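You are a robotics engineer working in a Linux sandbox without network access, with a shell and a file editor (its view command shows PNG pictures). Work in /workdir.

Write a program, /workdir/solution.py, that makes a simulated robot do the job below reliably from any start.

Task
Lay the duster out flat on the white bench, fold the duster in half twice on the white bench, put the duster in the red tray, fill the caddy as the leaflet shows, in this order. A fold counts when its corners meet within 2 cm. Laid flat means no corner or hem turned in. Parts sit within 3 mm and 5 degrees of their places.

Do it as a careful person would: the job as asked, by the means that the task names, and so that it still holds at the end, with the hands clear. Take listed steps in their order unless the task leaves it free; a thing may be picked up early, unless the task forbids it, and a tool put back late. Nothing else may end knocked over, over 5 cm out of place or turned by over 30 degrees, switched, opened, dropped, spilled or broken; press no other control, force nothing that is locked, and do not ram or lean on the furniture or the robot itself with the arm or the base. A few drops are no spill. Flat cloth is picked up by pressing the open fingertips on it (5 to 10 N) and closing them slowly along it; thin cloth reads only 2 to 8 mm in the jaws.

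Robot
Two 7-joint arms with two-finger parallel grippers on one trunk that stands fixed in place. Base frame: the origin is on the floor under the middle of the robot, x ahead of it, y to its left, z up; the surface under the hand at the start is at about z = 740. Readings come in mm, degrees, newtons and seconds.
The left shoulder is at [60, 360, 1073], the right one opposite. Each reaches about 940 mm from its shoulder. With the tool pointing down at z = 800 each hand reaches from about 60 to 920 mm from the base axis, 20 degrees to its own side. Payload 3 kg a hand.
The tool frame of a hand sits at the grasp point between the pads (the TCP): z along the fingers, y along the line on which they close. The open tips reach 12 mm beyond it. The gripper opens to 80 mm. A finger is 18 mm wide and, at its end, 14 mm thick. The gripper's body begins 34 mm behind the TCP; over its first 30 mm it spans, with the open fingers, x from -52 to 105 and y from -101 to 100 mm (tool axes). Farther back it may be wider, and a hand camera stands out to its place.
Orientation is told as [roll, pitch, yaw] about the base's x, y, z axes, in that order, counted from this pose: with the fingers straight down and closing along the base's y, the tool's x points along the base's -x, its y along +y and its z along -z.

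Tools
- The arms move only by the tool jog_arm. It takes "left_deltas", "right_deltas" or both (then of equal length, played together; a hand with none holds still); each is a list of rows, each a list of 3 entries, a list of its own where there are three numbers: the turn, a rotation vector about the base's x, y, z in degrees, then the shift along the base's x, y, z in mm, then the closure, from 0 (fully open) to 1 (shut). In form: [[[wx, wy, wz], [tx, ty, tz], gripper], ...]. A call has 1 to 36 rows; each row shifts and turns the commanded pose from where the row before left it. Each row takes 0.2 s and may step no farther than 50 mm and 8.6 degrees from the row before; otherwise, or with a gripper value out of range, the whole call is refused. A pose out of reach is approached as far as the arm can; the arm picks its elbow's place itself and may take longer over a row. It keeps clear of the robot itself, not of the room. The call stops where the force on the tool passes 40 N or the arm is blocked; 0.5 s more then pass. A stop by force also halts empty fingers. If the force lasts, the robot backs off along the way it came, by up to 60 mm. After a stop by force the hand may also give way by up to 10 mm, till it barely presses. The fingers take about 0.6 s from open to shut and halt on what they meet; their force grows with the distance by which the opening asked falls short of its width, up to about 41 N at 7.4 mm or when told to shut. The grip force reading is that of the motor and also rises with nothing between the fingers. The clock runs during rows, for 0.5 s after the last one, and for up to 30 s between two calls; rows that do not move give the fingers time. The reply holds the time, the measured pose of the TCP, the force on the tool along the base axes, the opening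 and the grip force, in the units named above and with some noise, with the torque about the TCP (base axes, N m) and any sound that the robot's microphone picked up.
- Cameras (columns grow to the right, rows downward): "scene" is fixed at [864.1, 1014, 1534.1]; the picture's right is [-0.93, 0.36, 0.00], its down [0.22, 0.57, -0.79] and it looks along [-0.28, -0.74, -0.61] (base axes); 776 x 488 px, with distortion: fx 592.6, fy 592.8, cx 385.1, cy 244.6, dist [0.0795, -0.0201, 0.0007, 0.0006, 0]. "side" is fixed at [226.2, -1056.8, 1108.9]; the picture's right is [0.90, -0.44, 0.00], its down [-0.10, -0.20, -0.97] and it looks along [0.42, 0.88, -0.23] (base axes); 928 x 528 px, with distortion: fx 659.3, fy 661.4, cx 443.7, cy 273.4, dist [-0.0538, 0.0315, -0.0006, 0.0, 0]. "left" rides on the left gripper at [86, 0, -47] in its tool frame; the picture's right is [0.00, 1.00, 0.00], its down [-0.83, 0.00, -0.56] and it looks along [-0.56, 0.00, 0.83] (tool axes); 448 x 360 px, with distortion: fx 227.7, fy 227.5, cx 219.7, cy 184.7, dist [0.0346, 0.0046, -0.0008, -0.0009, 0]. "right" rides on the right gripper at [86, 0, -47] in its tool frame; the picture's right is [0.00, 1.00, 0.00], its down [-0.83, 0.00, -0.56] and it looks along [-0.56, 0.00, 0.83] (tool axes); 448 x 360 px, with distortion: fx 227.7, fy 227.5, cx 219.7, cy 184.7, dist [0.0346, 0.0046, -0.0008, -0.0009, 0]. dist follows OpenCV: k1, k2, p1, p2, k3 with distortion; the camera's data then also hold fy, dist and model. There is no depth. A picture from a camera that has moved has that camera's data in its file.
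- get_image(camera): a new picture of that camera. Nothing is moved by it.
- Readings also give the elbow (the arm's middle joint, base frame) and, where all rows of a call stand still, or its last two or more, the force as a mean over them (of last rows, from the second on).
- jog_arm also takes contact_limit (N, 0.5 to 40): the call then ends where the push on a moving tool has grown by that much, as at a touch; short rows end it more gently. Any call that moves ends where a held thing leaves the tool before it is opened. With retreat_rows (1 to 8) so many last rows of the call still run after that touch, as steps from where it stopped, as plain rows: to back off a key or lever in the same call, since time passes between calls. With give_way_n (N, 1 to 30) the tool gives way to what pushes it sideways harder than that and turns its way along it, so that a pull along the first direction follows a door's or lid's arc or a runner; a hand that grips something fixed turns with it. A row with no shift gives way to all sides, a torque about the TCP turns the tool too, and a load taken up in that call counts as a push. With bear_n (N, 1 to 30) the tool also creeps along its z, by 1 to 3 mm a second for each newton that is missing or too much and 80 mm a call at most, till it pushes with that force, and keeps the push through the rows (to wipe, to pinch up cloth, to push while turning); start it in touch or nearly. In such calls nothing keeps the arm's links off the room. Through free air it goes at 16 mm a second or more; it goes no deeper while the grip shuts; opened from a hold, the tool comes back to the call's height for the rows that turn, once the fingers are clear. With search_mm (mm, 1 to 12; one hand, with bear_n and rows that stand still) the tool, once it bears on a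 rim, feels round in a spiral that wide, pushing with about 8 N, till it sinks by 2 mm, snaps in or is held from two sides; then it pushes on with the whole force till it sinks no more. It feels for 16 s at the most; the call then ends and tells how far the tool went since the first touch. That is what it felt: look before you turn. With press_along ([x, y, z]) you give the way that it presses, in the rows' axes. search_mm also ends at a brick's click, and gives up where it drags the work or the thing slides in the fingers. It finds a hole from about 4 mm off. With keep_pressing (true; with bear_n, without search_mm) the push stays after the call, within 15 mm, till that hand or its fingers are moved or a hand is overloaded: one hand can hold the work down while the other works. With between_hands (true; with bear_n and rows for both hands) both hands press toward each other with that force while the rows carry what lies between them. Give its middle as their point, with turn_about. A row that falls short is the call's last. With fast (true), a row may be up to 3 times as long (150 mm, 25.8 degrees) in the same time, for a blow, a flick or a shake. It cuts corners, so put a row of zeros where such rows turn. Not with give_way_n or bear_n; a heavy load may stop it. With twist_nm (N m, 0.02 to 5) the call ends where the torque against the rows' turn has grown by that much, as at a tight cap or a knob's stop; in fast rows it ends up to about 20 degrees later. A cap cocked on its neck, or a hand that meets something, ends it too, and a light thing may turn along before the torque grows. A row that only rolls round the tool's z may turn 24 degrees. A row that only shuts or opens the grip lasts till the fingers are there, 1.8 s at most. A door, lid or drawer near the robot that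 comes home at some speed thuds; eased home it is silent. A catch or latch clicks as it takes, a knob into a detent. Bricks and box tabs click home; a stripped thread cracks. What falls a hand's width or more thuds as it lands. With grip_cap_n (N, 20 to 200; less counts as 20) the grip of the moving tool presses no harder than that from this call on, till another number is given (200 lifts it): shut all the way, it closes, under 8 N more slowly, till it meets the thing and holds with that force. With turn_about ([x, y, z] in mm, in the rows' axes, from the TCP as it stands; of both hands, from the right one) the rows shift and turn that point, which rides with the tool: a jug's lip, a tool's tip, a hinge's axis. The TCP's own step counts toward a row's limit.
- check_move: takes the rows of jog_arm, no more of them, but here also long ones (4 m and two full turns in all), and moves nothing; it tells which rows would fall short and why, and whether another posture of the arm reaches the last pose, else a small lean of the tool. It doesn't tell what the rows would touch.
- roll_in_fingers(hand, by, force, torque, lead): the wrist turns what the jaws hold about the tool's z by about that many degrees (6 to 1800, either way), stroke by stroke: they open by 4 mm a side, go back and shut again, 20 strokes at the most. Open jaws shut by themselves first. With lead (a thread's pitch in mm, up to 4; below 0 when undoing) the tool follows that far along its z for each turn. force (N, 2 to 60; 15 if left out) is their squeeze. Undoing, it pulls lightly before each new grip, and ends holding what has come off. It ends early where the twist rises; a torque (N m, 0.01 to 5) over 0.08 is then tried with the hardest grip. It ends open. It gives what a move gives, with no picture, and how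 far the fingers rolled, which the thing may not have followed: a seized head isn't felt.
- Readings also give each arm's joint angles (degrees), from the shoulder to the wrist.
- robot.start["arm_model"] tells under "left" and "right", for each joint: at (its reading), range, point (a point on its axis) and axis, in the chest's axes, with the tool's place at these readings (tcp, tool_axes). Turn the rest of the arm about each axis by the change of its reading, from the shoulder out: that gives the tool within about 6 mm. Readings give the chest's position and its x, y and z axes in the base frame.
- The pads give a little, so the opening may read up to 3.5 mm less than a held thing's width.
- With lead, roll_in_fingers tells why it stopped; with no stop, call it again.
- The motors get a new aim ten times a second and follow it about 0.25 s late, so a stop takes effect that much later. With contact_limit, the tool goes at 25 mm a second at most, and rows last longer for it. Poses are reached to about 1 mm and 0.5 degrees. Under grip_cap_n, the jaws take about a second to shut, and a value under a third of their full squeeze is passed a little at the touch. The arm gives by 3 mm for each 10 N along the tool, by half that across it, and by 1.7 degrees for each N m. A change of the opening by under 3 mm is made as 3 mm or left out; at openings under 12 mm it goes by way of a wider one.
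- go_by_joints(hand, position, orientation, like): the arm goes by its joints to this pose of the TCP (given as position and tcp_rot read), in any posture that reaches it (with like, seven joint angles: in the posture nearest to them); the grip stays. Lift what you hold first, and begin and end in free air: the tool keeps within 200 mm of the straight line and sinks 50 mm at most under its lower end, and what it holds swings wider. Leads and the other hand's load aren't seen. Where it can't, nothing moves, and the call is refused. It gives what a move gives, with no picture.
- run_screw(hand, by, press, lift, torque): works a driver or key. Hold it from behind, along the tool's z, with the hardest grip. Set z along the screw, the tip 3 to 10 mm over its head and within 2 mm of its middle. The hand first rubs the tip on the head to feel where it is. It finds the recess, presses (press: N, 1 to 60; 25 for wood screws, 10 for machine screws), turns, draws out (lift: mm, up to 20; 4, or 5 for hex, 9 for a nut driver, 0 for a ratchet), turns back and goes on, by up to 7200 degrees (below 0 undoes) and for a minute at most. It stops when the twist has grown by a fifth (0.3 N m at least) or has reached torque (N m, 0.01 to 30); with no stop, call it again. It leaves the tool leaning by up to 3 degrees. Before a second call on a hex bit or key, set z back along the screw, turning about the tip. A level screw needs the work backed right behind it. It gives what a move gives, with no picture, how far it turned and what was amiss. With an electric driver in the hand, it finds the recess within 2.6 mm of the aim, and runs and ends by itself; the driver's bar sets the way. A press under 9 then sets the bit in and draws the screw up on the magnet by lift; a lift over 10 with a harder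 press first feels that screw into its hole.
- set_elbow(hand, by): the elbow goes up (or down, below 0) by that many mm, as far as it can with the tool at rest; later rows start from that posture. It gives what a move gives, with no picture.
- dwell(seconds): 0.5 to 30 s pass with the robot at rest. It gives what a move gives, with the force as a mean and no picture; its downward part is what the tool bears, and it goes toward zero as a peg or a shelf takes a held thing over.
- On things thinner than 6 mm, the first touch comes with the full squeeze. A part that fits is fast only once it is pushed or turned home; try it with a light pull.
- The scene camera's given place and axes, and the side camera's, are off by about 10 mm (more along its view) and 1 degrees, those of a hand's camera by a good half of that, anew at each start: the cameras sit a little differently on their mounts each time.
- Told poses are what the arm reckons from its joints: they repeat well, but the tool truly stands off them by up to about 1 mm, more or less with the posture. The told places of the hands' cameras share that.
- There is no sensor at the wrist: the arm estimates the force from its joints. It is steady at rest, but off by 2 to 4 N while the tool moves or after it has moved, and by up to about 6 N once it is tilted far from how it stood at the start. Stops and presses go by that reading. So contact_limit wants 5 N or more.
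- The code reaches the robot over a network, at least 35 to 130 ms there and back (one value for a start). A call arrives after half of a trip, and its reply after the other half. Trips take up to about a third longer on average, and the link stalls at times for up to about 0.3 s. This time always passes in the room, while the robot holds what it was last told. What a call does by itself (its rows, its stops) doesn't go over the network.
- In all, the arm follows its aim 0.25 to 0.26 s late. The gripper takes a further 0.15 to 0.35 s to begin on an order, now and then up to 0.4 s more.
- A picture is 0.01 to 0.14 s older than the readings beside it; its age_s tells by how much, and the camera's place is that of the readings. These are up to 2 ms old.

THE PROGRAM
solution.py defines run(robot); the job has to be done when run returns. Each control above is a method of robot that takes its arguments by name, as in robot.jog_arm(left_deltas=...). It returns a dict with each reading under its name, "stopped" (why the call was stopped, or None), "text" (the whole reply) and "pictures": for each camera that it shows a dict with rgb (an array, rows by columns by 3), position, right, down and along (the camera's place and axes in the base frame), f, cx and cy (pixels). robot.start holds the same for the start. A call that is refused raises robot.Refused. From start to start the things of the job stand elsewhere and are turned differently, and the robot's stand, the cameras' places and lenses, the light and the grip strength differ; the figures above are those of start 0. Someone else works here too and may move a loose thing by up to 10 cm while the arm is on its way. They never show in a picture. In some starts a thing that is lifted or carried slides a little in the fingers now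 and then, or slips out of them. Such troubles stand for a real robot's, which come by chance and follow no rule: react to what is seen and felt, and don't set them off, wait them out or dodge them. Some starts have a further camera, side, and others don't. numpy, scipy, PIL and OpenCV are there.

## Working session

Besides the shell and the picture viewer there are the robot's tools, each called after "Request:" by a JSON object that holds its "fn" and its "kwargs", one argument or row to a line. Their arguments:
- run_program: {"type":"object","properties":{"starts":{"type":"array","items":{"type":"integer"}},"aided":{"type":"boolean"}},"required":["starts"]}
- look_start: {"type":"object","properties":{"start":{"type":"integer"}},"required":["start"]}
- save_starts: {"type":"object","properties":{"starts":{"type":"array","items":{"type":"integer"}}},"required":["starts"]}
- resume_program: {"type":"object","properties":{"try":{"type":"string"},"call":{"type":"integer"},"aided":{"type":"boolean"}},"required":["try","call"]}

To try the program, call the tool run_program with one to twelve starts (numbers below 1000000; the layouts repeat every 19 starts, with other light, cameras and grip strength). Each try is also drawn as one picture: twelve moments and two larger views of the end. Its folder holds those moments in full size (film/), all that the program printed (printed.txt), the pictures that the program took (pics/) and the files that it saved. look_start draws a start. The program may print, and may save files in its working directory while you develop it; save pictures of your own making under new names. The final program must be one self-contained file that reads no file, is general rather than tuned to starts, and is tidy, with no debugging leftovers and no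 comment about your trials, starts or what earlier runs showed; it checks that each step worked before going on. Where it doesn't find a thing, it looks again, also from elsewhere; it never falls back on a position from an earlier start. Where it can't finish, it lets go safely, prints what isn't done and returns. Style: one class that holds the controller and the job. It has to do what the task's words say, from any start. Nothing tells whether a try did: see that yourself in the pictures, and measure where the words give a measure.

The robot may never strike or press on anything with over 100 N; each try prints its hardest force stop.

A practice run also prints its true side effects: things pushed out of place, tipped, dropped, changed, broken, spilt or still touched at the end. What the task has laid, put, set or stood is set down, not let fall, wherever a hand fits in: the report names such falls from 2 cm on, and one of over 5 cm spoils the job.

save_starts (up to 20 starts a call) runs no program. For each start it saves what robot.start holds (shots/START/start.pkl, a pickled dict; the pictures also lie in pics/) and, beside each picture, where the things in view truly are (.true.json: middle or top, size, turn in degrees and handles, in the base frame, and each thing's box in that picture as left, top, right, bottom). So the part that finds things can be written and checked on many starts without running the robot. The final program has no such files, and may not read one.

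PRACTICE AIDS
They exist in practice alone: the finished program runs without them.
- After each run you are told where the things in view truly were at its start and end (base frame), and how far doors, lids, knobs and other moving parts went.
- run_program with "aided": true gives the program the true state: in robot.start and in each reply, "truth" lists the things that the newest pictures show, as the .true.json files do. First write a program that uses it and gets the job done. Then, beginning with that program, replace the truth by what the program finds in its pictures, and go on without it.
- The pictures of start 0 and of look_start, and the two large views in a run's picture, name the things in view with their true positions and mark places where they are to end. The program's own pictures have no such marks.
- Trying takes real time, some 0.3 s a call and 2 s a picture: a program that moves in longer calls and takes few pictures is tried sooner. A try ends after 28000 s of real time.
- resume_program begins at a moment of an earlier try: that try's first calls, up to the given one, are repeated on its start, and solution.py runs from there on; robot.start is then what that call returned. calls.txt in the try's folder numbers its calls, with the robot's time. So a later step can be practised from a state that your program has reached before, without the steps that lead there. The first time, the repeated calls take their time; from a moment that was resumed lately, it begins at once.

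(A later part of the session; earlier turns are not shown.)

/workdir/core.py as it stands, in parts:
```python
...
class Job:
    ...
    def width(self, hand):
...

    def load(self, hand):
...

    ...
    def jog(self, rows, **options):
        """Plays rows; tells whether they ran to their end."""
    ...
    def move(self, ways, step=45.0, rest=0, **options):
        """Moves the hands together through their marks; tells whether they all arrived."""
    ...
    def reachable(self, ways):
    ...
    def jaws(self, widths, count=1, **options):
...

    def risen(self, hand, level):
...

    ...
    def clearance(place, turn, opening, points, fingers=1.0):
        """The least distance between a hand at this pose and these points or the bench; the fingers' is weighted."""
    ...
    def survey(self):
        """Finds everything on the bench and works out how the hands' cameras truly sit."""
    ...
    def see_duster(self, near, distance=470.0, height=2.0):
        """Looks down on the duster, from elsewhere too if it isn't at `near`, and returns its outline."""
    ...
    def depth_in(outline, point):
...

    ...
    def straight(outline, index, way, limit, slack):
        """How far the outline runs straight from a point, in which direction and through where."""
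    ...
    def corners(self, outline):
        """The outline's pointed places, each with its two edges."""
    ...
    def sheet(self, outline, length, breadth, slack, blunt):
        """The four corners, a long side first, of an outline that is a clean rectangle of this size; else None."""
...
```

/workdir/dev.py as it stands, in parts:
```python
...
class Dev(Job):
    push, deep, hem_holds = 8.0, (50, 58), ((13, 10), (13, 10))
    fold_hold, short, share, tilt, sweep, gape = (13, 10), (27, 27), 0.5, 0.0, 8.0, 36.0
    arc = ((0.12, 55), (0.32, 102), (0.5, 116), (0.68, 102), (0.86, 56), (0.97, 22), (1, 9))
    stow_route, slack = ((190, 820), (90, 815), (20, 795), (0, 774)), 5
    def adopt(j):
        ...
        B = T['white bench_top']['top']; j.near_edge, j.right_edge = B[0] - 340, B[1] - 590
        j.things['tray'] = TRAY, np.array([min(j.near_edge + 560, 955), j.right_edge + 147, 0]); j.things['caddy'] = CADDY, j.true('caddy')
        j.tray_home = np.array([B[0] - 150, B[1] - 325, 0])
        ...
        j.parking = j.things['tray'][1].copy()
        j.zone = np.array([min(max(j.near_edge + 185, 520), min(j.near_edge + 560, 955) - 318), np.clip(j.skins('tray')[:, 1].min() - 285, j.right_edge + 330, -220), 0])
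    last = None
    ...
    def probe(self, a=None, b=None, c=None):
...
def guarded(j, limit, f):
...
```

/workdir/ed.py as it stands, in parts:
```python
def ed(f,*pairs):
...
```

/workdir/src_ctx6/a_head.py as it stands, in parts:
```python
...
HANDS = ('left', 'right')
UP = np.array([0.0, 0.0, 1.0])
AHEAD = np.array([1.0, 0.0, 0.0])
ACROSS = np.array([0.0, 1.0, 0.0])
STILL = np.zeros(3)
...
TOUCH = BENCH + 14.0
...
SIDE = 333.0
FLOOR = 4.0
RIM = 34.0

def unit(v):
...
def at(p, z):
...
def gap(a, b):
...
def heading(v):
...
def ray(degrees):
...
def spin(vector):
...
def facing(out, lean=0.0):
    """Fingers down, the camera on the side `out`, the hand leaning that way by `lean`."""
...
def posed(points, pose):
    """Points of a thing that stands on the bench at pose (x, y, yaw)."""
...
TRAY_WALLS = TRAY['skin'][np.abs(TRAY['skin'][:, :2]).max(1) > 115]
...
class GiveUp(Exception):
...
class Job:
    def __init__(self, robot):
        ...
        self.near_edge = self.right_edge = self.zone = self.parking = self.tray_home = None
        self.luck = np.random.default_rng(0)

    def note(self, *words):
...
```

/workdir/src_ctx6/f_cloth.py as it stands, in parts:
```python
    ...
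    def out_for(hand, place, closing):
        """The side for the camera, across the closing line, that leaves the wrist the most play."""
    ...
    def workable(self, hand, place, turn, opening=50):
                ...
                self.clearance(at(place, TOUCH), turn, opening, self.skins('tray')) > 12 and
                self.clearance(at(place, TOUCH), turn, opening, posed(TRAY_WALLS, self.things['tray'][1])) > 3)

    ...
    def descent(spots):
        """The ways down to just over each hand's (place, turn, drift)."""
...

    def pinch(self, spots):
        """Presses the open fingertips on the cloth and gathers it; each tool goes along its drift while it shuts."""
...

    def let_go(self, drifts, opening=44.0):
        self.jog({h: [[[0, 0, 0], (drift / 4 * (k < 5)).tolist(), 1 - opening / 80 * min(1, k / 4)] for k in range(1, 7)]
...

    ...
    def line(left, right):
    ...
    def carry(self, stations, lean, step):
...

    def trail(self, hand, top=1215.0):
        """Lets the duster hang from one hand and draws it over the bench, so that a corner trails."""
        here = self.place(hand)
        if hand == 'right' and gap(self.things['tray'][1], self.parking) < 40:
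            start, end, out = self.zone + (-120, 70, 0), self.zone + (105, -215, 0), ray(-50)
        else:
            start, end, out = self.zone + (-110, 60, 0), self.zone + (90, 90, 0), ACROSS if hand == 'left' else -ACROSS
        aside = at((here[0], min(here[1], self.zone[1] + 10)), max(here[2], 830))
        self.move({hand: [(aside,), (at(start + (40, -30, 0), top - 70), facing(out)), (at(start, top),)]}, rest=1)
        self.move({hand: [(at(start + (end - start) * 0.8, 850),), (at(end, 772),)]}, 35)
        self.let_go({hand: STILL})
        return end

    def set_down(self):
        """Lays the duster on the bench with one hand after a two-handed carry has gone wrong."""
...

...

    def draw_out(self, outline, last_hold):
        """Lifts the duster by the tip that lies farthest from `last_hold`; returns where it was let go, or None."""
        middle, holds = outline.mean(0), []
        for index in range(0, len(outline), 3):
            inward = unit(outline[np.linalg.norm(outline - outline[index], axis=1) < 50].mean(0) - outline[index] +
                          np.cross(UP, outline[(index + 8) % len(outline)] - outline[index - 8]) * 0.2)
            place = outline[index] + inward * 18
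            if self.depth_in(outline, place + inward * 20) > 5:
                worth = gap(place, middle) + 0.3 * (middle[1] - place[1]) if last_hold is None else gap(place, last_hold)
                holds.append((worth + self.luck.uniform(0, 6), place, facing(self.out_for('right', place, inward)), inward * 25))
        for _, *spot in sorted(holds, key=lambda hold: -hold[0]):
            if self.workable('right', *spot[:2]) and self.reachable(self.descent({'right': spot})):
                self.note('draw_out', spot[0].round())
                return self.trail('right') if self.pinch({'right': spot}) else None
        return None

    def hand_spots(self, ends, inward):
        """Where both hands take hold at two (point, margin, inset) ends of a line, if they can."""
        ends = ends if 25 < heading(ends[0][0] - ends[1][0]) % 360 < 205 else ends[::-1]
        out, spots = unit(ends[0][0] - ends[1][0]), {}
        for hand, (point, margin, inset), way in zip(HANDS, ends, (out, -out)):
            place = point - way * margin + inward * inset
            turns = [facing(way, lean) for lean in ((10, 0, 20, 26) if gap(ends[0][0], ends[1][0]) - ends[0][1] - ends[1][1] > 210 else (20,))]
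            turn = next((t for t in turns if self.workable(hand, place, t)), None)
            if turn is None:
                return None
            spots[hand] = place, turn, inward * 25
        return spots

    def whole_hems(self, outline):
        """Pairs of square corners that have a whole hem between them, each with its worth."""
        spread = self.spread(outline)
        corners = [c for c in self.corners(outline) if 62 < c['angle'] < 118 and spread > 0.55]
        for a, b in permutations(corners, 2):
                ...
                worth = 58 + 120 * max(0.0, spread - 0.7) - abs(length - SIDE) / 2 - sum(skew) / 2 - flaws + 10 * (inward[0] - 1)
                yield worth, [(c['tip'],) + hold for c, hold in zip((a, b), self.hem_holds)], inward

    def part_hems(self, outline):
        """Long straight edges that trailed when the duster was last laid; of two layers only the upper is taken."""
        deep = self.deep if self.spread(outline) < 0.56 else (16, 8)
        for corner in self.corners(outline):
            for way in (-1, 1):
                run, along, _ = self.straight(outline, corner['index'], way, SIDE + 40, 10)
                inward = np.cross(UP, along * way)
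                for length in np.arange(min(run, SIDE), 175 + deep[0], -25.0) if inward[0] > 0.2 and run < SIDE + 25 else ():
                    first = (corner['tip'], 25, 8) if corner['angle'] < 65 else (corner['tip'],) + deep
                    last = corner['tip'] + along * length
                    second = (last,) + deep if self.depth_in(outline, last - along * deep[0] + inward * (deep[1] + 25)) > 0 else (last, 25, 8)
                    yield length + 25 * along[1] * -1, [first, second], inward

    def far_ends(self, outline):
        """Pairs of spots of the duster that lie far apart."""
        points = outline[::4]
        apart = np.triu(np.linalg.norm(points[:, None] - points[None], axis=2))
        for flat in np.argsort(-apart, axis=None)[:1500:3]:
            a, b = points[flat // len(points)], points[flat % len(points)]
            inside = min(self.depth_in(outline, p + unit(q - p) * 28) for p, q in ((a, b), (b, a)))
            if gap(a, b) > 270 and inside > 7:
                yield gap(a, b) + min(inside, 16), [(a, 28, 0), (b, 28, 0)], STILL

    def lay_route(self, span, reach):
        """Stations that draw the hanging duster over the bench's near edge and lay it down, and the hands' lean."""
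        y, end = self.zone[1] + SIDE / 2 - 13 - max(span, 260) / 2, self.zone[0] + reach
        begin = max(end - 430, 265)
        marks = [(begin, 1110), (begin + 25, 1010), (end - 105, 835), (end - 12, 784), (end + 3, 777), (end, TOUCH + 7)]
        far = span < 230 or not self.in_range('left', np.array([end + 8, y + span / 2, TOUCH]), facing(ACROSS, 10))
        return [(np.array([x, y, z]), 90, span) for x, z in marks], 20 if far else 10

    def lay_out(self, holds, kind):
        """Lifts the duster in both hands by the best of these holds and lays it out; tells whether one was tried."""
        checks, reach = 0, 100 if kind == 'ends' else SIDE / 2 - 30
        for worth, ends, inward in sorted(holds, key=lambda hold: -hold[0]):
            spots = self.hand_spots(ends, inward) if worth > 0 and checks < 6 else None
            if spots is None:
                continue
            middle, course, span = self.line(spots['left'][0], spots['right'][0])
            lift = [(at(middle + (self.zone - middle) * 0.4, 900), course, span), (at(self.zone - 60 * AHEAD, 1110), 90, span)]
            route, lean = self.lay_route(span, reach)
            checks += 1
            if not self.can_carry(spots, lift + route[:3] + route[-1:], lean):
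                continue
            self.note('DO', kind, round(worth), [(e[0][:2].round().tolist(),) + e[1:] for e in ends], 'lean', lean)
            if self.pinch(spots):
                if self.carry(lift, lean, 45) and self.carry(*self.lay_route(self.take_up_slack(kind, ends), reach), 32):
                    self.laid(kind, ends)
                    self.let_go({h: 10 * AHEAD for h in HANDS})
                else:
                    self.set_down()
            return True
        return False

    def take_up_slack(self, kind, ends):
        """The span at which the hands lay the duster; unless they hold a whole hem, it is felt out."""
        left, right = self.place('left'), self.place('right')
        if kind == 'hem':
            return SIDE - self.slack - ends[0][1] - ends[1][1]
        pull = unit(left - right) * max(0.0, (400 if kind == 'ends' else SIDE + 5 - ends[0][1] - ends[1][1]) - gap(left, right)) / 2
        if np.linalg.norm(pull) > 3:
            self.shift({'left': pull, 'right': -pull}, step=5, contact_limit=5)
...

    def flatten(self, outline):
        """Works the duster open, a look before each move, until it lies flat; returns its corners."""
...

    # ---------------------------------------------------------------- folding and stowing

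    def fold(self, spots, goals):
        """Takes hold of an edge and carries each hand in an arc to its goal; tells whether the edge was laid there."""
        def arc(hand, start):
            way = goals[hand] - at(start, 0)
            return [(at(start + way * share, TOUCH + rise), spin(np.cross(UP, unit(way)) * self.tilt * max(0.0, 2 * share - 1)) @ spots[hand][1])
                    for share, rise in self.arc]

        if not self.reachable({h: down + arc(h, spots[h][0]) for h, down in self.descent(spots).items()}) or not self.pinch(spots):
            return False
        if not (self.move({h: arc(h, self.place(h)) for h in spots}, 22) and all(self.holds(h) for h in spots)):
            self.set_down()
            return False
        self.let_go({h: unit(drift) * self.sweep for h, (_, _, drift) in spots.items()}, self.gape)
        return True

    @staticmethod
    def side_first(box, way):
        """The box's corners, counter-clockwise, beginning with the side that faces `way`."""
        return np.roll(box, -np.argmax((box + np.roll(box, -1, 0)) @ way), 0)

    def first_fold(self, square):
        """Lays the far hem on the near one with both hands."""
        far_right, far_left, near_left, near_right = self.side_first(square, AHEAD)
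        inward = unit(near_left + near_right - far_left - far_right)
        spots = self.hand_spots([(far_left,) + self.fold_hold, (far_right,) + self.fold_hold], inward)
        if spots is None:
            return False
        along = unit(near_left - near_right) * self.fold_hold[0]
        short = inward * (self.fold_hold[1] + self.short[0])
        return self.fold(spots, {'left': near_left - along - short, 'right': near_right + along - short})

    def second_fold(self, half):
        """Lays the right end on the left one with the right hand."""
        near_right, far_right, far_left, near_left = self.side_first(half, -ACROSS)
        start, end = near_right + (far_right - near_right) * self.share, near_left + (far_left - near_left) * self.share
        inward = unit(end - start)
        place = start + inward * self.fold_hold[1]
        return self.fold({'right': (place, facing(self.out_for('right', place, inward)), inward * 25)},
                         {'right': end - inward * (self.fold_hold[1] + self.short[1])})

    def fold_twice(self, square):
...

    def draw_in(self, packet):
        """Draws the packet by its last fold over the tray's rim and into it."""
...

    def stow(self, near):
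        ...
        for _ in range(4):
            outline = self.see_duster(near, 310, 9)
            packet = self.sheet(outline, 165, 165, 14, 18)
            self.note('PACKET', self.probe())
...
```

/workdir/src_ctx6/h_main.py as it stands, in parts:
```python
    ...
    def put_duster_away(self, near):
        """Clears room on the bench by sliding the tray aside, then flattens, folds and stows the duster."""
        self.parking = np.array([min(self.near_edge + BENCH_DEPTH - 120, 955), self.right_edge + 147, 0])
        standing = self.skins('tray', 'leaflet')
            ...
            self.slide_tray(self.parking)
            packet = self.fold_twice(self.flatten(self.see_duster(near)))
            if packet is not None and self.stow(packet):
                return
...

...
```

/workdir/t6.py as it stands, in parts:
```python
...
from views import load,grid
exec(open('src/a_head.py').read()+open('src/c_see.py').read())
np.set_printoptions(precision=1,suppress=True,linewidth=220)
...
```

View /workdir/v/a.png

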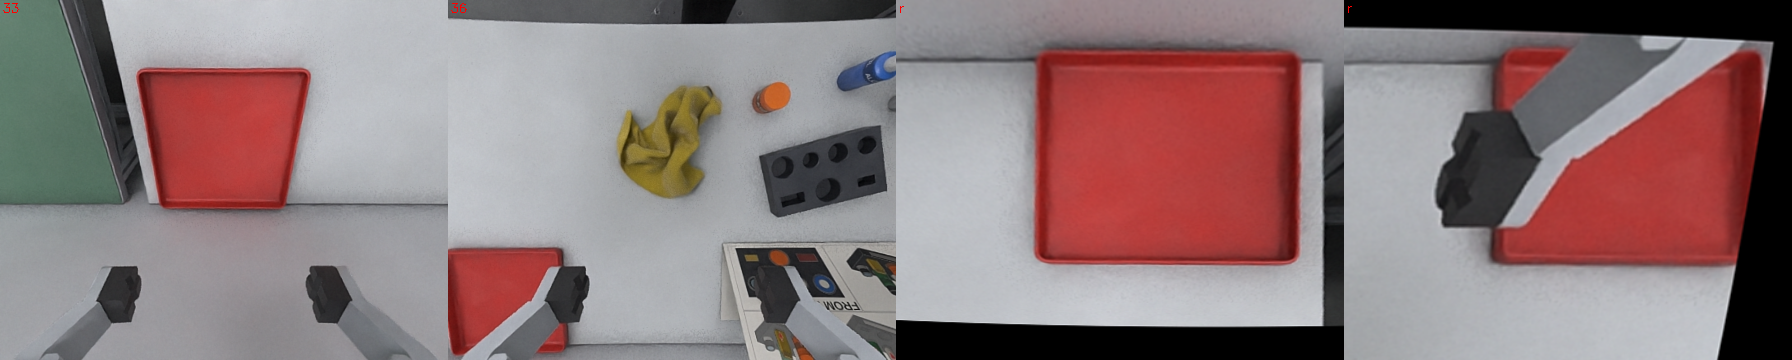

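```bash
cd /workdir && python3 - <<'EOF'
from ed import ed
s=open('src/f_cloth.py').read()
def cut(a,b,new):
    global s
    i=s.index(a); j=s.index(b,i); s=s[:i]+new+s[j:]
s=s.replace("self.clearance(at(place, TOUCH), turn, opening, posed(TRAY_WALLS","self.clearance(at(place, TOUCH + 3), turn, opening, posed(TRAY_WALLS")
cut('    def pinch(self','    def let_go','''    def pinch(self, spots, singly=()):
        """Presses the open fingertips on the cloth and gathers it; each tool goes along its drift while it shuts.

        The hands in `singly` have to take one layer only. After a failure the next bite is made to differ."""
        self.move({h: self.risen(h, 930) for h in spots})
        self.fumbles += 1
        if not self.move(self.descent(spots), rest=2):
            return False
        wanted = {h: np.clip(self.load(h), -5, 5) + self.push for h in spots}
        self.move({h: [(at(place, TOUCH + z),) for z in (7, 3, 0, -1.5)] for h, (place, _, _) in spots.items()}, 9, rest=2)
        for _ in range(4):
            self.note('press', {h: (float(self.place(h)[2]), float(round(self.load(h) - wanted[h], 1))) for h in spots})
            if all(abs(self.load(h) - wanted[h]) < 2.5 for h in spots):
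                break
            self.shift({h: UP * np.clip(0.38 * (self.load(h) - wanted[h]), -3, 2.5) for h in spots}, rest=2)
        self.jog({h: [[[0, 0, 0], (drift / 6 * (k < 7)).tolist(), min(1.0, 0.375 + k / 9.6)] for k in range(1, 10)]
                  for h, (_, _, drift) in spots.items()})
        if max(self.width(h) for h in spots) > 5:
            self.jaws(dict.fromkeys(spots, 0))
        self.move({h: (self.place(h) + 20 * UP, None, 1.0) for h in spots}, rest=1)
        self.note('pinched', {h: self.width(h) for h in spots}, singly)
        thick = any(self.width(h) > ONE_LAYER for h in singly)
        if all(self.holds(h) for h in spots) and not thick:
            self.fumbles, self.bite = 0, 0
            return True
        self.bite = (DEEP if self.bite < DEEP else 3) if thick else self.bite + 5 * (self.bite < 10)
        self.shift({h: -12 * UP for h in spots})
        self.let_go({h: -drift for h, (_, _, drift) in spots.items()})
        return False

''')
cut('    def trail(self','    def set_down','''    def trail(self, hand, top=1215.0):
        """Lets the duster hang from one hand and draws it over the bench, so that a corner trails."""
        here = self.place(hand)
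        if hand == 'right' and gap(self.things['tray'][1], self.parking) < 40:
            start, end, out = self.zone + (-125, 135, 0), np.array([self.zone[0] + 105, self.right_edge + 60, 0]), ray(-50)
        else:
            start, end, out = self.zone + (-110, 60, 0), self.zone + (90, 90, 0), ACROSS if hand == 'left' else -ACROSS
        aside = at((here[0], min(here[1], self.zone[1] + 10)), max(here[2], 830))
        self.move({hand: [(aside,), (at(start + (40, -60, 0), top - 70), facing(out)), (at(start, top),)]}, rest=1)
        self.move({hand: [(at(start + (end - start) * share, z),) for share, z in ((0.05, top - 40), (0.4, top - 150), (0.88, 830), (1, 772))]}, 38)
        self.let_go({hand: STILL})
        return end

''')
cut('    def draw_out(self','    def hand_spots','''    def draw_out(self, outline, last_hold):
        """Lifts the duster by the tip that lies farthest from `last_hold`; returns where it was let go, or None."""
        middle, holds = outline.mean(0), []
        for index in range(0, len(outline), 3):
            inward = unit(outline[np.linalg.norm(outline - outline[index], axis=1) < 60].mean(0) - outline[index] +
                          np.cross(UP, outline[(index + 8) % len(outline)] - outline[index - 8]) * 0.2)
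            place = outline[index] + inward * (18 if self.fumbles % 2 else self.tip_inset)
            if self.depth_in(outline, place + inward * 20) > 5:
                tip = outline[index]
                worth = gap(tip, middle) + 0.3 * (middle[1] - tip[1]) if last_hold is None else gap(tip, last_hold)
                holds.append((worth + self.luck.uniform(0, 4 + 25 * self.fumbles), place, facing(self.out_for('right', place, inward)), inward * 25))
        for _, *spot in sorted(holds, key=lambda hold: -hold[0]):
            if self.workable('right', *spot[:2]) and self.reachable(self.descent({'right': spot})):
                self.note('draw_out', spot[0].round())
                return self.trail('right') if self.pinch({'right': spot}) else None
        return None

''')
cut('    def hand_spots','    def whole_hems','''    def hand_spots(self, ends, inward):
        """Where both hands take hold at the left and right (point, margin, inset) ends of a line, if they can."""
        out, spots = unit(ends[0][0] - ends[1][0]), {}
        for hand, (point, margin, inset, *_), way in zip(HANDS, ends, (out, -out)):
            place = point - way * margin + inward * inset
            turns = [facing(way, lean) for lean in ((10, 0, 20, 26) if gap(ends[0][0], ends[1][0]) - ends[0][1] - ends[1][1] > 205 else (20,))]
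            turn = next((t for t in turns if self.workable(hand, place, t)), None)
            if turn is None:
                return None
            spots[hand] = place, turn, inward * 25
        return spots

    def inset(self):
        """How far inside a hem the hand takes hold; farther after a miss."""
        return self.first_inset + self.bite % DEEP

''')
s=s.replace("yield worth, [(c['tip'],) + hold for c, hold in zip((a, b), self.hem_holds)], inward",
"""for margin in (self.margin, 13):
                    yield worth + margin / 20, [(c['tip'], margin, self.inset(), False) for c in (a, b)], inward""")
cut('    def part_hems','    def far_ends','''    def part_hems(self, outline):
        """Long straight edges that trailed when the duster was last laid; of two layers only one may be taken."""
        square = (50, DEEP, True) if self.bite == DEEP else (max(16, self.margin * 0.6), self.inset() + 2, self.spread(outline) < 0.7)
        pointed = (25, 8, False)
        for corner in self.corners(outline):
            for way in (-1, 1):
                run, along, _ = self.straight(outline, corner['index'], way, SIDE + 40, 10)
                inward = np.cross(UP, along * way)
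                for length in np.arange(min(run, SIDE), 175 + square[0], -25.0) if inward[0] > 0.2 and run < SIDE + 25 else ():
                    last = corner['tip'] + along * length
                    holds = (pointed if corner['angle'] < 65 else square,
                             square if self.depth_in(outline, last - along * 45 + inward * 75) > 0 else pointed)
                    if square in holds:
                        yield length - 25 * along[1] + self.luck.uniform(0, 15 * self.fumbles), [(corner['tip'],) + holds[0], (last,) + holds[1]], inward

    def flanks(self, outline, head):
        """The head of the drawn-out duster, paired with spots where its sides bulge most."""
        head = outline[np.argmax(outline @ unit(head - outline.mean(0)))]
        axis = unit(outline.mean(0) - head)
        for point in outline[::3]:
            if 250 < gap(point, head) < 335:
                off = np.cross(axis, point - head)[2]
                inward = np.cross(unit(point - head), UP) * np.sign(off)
                if self.depth_in(outline, point + unit(head - point) * 15 + inward * 35) > 5:
                    yield abs(off) + gap(point, head) / 10, [(head, self.tip_margin, 0, False), (point, 15, 9, False)], inward

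''')
s=s.replace("p + unit(q - p) * 28)","p + unit(q - p) * self.tip_margin)").replace("[(a, 28, 0), (b, 28, 0)]","[(a, self.tip_margin, 0, False), (b, self.tip_margin, 0, False)]")
cut('    def lay_route','    def take_up_slack','''    def lay_route(self, span, reach):
        """Stations that draw the hanging duster over the bench's near edge and lay it down, and the hands' lean."""
        end = self.zone[0] + reach
        for shift, lean in product((0, 20, -20, 35), (10, 20) if span > 205 else (20,)):
            y = self.zone[1] + shift - max(0.0, span - SIDE + 26) / 2
            if self.workable('left', np.array([end + 8, y + span / 2, TOUCH]), facing(ACROSS, lean)):
                break
        else:
            y, lean = self.zone[1] + SIDE / 2 - 13 - max(span, 260) / 2, 20
        begin = max(end - 430, 265)
        marks = [(begin, 1110), (begin + 25, 1010), (end - 105, 835), (end - 12, 777 + self.rise), (end + 3, 770 + self.rise), (end, TOUCH + self.rise)]
        return [(np.array([x, y, z]), 90, span) for x, z in marks], lean

    def lay_out(self, holds, kind):
        """Lifts the duster in both hands by the best of these holds and lays it out; tells whether one was tried."""
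        checks, reach = 0, 100 if kind == 'ends' else SIDE / 2 - 30
        for worth, ends, inward in sorted(holds, key=lambda hold: -hold[0]):
            ends = ends if 25 < heading(ends[0][0] - ends[1][0]) % 360 < 205 else ends[::-1]
            spots = self.hand_spots(ends, inward) if worth > 0 and checks < 6 else None
            if spots is None:
                continue
            middle, course, span = self.line(spots['left'][0], spots['right'][0])
            lift = [(at(middle + (self.zone - middle) * 0.4, 900), course, span), (at(self.zone - 60 * AHEAD, 1110), 90, span)]
            route, lean = self.lay_route(span, reach)
            checks += 1
            if not self.can_carry(spots, lift + route[:3] + route[-1:], lean):
                continue
            self.note('DO', kind, round(worth), [(e[0][:2].round().tolist(),) + e[1:3] for e in ends], 'lean', lean)
            if self.pinch(spots, [h for h, end in zip(HANDS, ends) if end[3]]):
                if self.carry(lift, lean, 45) and self.carry(*self.lay_route(self.take_up_slack(kind, ends), reach), 32):
                    self.laid(kind, ends)
                    self.let_go({h: 12 * AHEAD for h in HANDS})
                else:
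                    self.set_down()
            return True
        return False

''')
cut('    def flatten(self','    # ---------------------------------------------------------------- folding and stowing','''    def open_up(self, outline):
        """Makes the one move that best works the duster open; returns where it then lies."""
        spread = self.spread(outline)
        if not self.fumbles:
            self.stale = self.stale + 1 if spread < min(self.widest + 0.04, 0.8) else 0
        self.widest = max(self.widest, spread)
        self.note('spread %.2f' % spread, 'stale', self.stale, 'draws', self.draws, 'fumbles', self.fumbles)
        if self.fumbles > 5:
            tried = False
        elif self.draws:
            long = np.linalg.norm(outline - self.last_hold, axis=1).max() > 390
            tried = (self.draws > 1 or long) and (self.flank and self.lay_out(self.flanks(outline, self.last_hold), 'ends') or
                                                  self.lay_out(self.far_ends(outline), 'ends'))
        else:
            tried = spread > 0.38 and self.stale < 2 and (self.lay_out(self.whole_hems(outline), 'hem') or
                                                          self.lay_out(self.part_hems(outline), 'edge') or
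                                                          self.lay_out(self.far_ends(outline), 'ends'))
        if not tried:
            end = self.draw_out(outline, self.last_hold)
            if end is not None:
                self.last_hold, self.draws, self.widest = end, self.draws + 1, 0.0
                return self.zone - 70 * ACROSS
        elif not self.fumbles:
            self.last_hold, self.draws = self.zone + 250 * AHEAD, 0
            return self.zone
        return outline.mean(0)

''')
cut('    def fold(self','    def draw_in','''    def fold(self, spots, goals):
        """Takes hold of an edge and carries each hand in an arc to its goal; tells whether it was tried."""
        def arc(hand, start):
            way = goals[hand] - at(start, 0)
            return [(at(start + way * share, TOUCH + rise), spin(np.cross(UP, unit(way)) * self.tilt * max(0.0, 2 * share - 1)) @ spots[hand][1])
                    for share, rise in self.arc]

        if not self.reachable({h: down + arc(h, spots[h][0]) for h, down in self.descent(spots).items()}):
            return False
        if self.pinch(spots):
            if self.move({h: arc(h, self.place(h)) for h in spots}, 22) and all(self.holds(h) for h in spots):
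                self.let_go({h: unit(drift) * self.sweep for h, (_, _, drift) in spots.items()}, self.gape)
            else:
                self.set_down()
        return True

    @staticmethod
    def side_first(box, way):
        """The box's corners, counter-clockwise, beginning with the side that faces `way`."""
        return np.roll(box, -np.argmax((box + np.roll(box, -1, 0)) @ way), 0)

    def first_fold(self, square):
        """Lays one hem on the opposite one with both hands; returns where the duster should then lie, if it was tried."""
        for way, margin in product((self.fold_way, -self.fold_way), (self.fold_margin, 13)):
            box = self.side_first(square, way * AHEAD)
            held, goals = (box[[1, 0]], box[[2, 3]]) if way > 0 else (box[[0, 1]], box[[3, 2]])
            inward = unit(goals.sum(0) - held.sum(0))
            spots = self.hand_spots([(corner, margin, self.inset()) for corner in held], inward)
            along, short = unit(goals[0] - goals[1]) * margin, inward * (self.inset() + self.short[0])
            self.note('fold1', way, margin, self.inset(), spots is not None)
            if spots is not None and self.fold(spots, {'left': goals[0] - along - short, 'right': goals[1] + along - short}):
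                return square.mean(0) + inward * SIDE / 4
        return None

    def second_fold(self, half):
        """Lays the right end on the left one with the right hand; returns where the packet should lie, if it was tried."""
        near_right, far_right, far_left, near_left = self.side_first(half, -ACROSS)
        start, end = near_right + (far_right - near_right) * self.share, near_left + (far_left - near_left) * self.share
        inward, inset = unit(end - start), self.inset() + 3
        place = start + inward * inset
        self.note('fold2', inset)
        tried = self.fold({'right': (place, facing(self.out_for('right', place, inward)), inward * 25)}, {'right': end - inward * (inset + self.short[1])})
        return half.mean(0) + inward * SIDE / 4 if tried else None

    def fold_duster(self, near):
        """Looks and makes one move, over and over, until the duster has been laid flat and folded twice; returns where it lies."""
        folds, self.draws, self.widest, self.last_hold = 0, 0, 0.0, None
        while self.moves_left:
            outline = self.see_duster(near, *VIEWS[folds])
            shape = self.sheet(outline, *SHAPES[folds]) if folds or self.spread(outline) > 0.85 else None
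            self.note(*(('FOLD1', self.probe(ACROSS)) if folds == 1 else ('PACKET', self.probe()) if folds else ()))
            if shape is not None and folds == 2:
                return shape.mean(0)
            self.moves_left -= 1
            near = None if shape is None or self.fumbles > 3 else (self.first_fold, self.second_fold)[folds](shape)
            if near is None:
                folds, near = 0, self.open_up(outline)
            elif self.fumbles:
                near = outline.mean(0)
            else:
                folds, self.draws, self.widest = folds + 1, 0, 0.0
        raise GiveUp('the duster could not be laid flat and folded')

''')
s=s.replace("""            outline = self.see_duster(near, 310, 9)
            packet = self.sheet(outline, 165, 165, 14, 18)""","""            outline = self.see_duster(near, *VIEWS[2])
            packet = self.sheet(outline, *SHAPES[2])""")
open('src/f_cloth.py','w').write(s)
ed('a_head.py',"FLOOR = 4.0\n","""SHAPES = [(SIDE, SIDE, 11, 12), (SIDE, 163, 12, 16), (165, 165, 14, 18)]
VIEWS = [(470.0, 2.0), (380.0, 5.0), (310.0, 9.0)]
ONE_LAYER = 2.85
DEEP = 58
FLOOR = 4.0
""","        self.luck =","""        self.last_hold, self.widest, self.moves_left = None, 0.0, 70
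        self.draws = self.stale = self.fumbles = self.bite = 0
        self.luck =""")
ed('h_main.py',"""            packet = self.fold_twice(self.flatten(self.see_duster(near)))
            if packet is not None and self.stow(packet):""","""            if self.stow(self.fold_duster(near)):""","BENCH_DEPTH - 120","BENCH_DEPTH - 123")
ed('/workdir/dev.py',"""    push, deep, hem_holds = 8.0, (50, 58), ((13, 10), (13, 10))
    fold_hold, short, share, tilt, sweep, gape = (13, 10), (27, 27), 0.5, 0.0, 8.0, 36.0""","""    push, margin, first_inset, tip_inset, tip_margin, rise, flank = 8.0, 35, 5, 40, 38, 7, False
    fold_margin, fold_way, short, share, tilt, sweep, gape = 35, 1, (25, 20), 0.5, 0.0, 8.0, 36.0""","(0, 774)), 5","(0, 774)), 4","near_edge + 560, 955), j.right","near_edge + 557, 955), j.right","min(j.near_edge + 560, 955) - 318","min(j.near_edge + 557, 955) - 318")
EOF
cat > e18.py <<'EOF'

class Exp(Dev):
    def setup(j):
        r = j.rng
        j.tip_inset, j.tip_margin = [(18, 28), (40, 40)][int(r.random() < 0.65)]
        j.note('SETUP', j.tip_inset, j.tip_margin)
    def vary(j):
        r = j.rng
        if j.fumbles: return
        j.flank = bool(r.random() < 0.45)
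        j.margin, j.fold_margin = int(r.choice([13, 35, 55])), int(r.choice([13, 35, 55]))
        j.first_inset = int(r.choice([4, 8]))
        j.rise = int(r.choice([7, 7, 20]))
        j.fold_way = int(r.choice([1, -1]))
        j.tilt = float(r.choice([0, 15]))
        j.high = bool(r.random() < 0.35)
        j.arc = Dev.arc[:-2] + ((0.97, 33), (1, 22)) if j.high else Dev.arc
        j.short = (25 + 8 * j.high, 20 + 8 * j.high)
    def laid(j, kind, ends):
        j.note('LAID', kind, 'rise', j.rise, 'flank', j.flank, round(gap(j.place('left'), j.place('right'))), {h: j.width(h) for h in HANDS})
    def fold(j, spots, goals):
        j.note('FOLDING', len(spots), 'tilt', j.tilt, 'high', j.high, {h: g[:2].round().tolist() for h, g in goals.items()})
        return super().fold(spots, goals)
    def stow(j, near):
        j.count += 1
        if j.count == 3:
            ok = super().stow(near)
            j.note('STOWED', ok)
        return False
def run(robot):
    j = Exp(robot); j.setup(); j.count = 0
    guarded(j, 3400, lambda: j.put_duster_away(j.survey().mean(0)))
EOF
./mk.sh e18.py && python3 -m pyflakes solution.py 2>/dev/null | head; sed -n '/def put_duster_away/,/def stand_clear/p' core.py
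```

```text
    def put_duster_away(self, near):
        """Clears room on the bench by sliding the tray aside, then flattens, folds and stows the duster."""
        self.parking = np.array([min(self.near_edge + BENCH_DEPTH - 123, 955), self.right_edge + 147, 0])
        standing = self.skins('tray', 'leaflet')
        self.zone = np.array([min(max(self.near_edge + 185, 520), self.parking[0] - 318),
                              np.clip(standing[:, 1].min() - 285, self.right_edge + 330, -220), 0])
        self.note('zone', self.zone.round(), 'parking', self.parking.round())
        self.move({'left': REST['left']})
        for _ in range(8):
            for _ in range(4):
                if self.tray_home is None or gap(self.things['tray'][1], self.parking) < 40:
                    break
                outline = self.see_duster(near)
                if np.abs(outline - at(self.things['tray'][1], 0)).max(1).min() > 130:
                    break
                self.draw_out(outline, None)
            self.slide_tray(self.parking)
            if self.stow(self.fold_duster(near)):
                return
            near = self.zone
        raise GiveUp('the duster is not folded and in the tray')

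    def stand_clear(self):
```

```bash
cd /workdir && ls && wc -l src/*.py dev.py e18.py
```

```text
__pycache__
cal.py
core.py
core_old.py
dev.py
e1.py
e10.py
e11.py
e12.py
e13.py
e14.py
e15.py
e16.py
e17.py
e18.py
e2.py
e3.py
e4.py
e5.py
e6.py
e7.py
e8.py
e9.py
ed.py
grip.py
hk.py
hooks.py
kink.py
last.sh
lib.py
mk.sh
mont.py
mounts.py
mounts_dev.py
pics
pin.py
runs
seq.py
setup.py
shots
solution.py
src
src_ctx5
src_ctx6
start0
t1.py
t10.py
t11.py
t12.py
t13.py
t2.py
t3.py
t4.py
t5.py
t6.py
t7.py
t8.py
t9.py
tong.py
top.py
truth.py
v
views.py
  193 src/a_head.py
  132 src/b_motion.py
  199 src/c_see.py
  159 src/d_survey.py
   81 src/e_shape.py
  356 src/f_cloth.py
  197 src/g_caddy.py
   49 src/h_main.py
   77 dev.py
   32 e18.py
 1475 total
```

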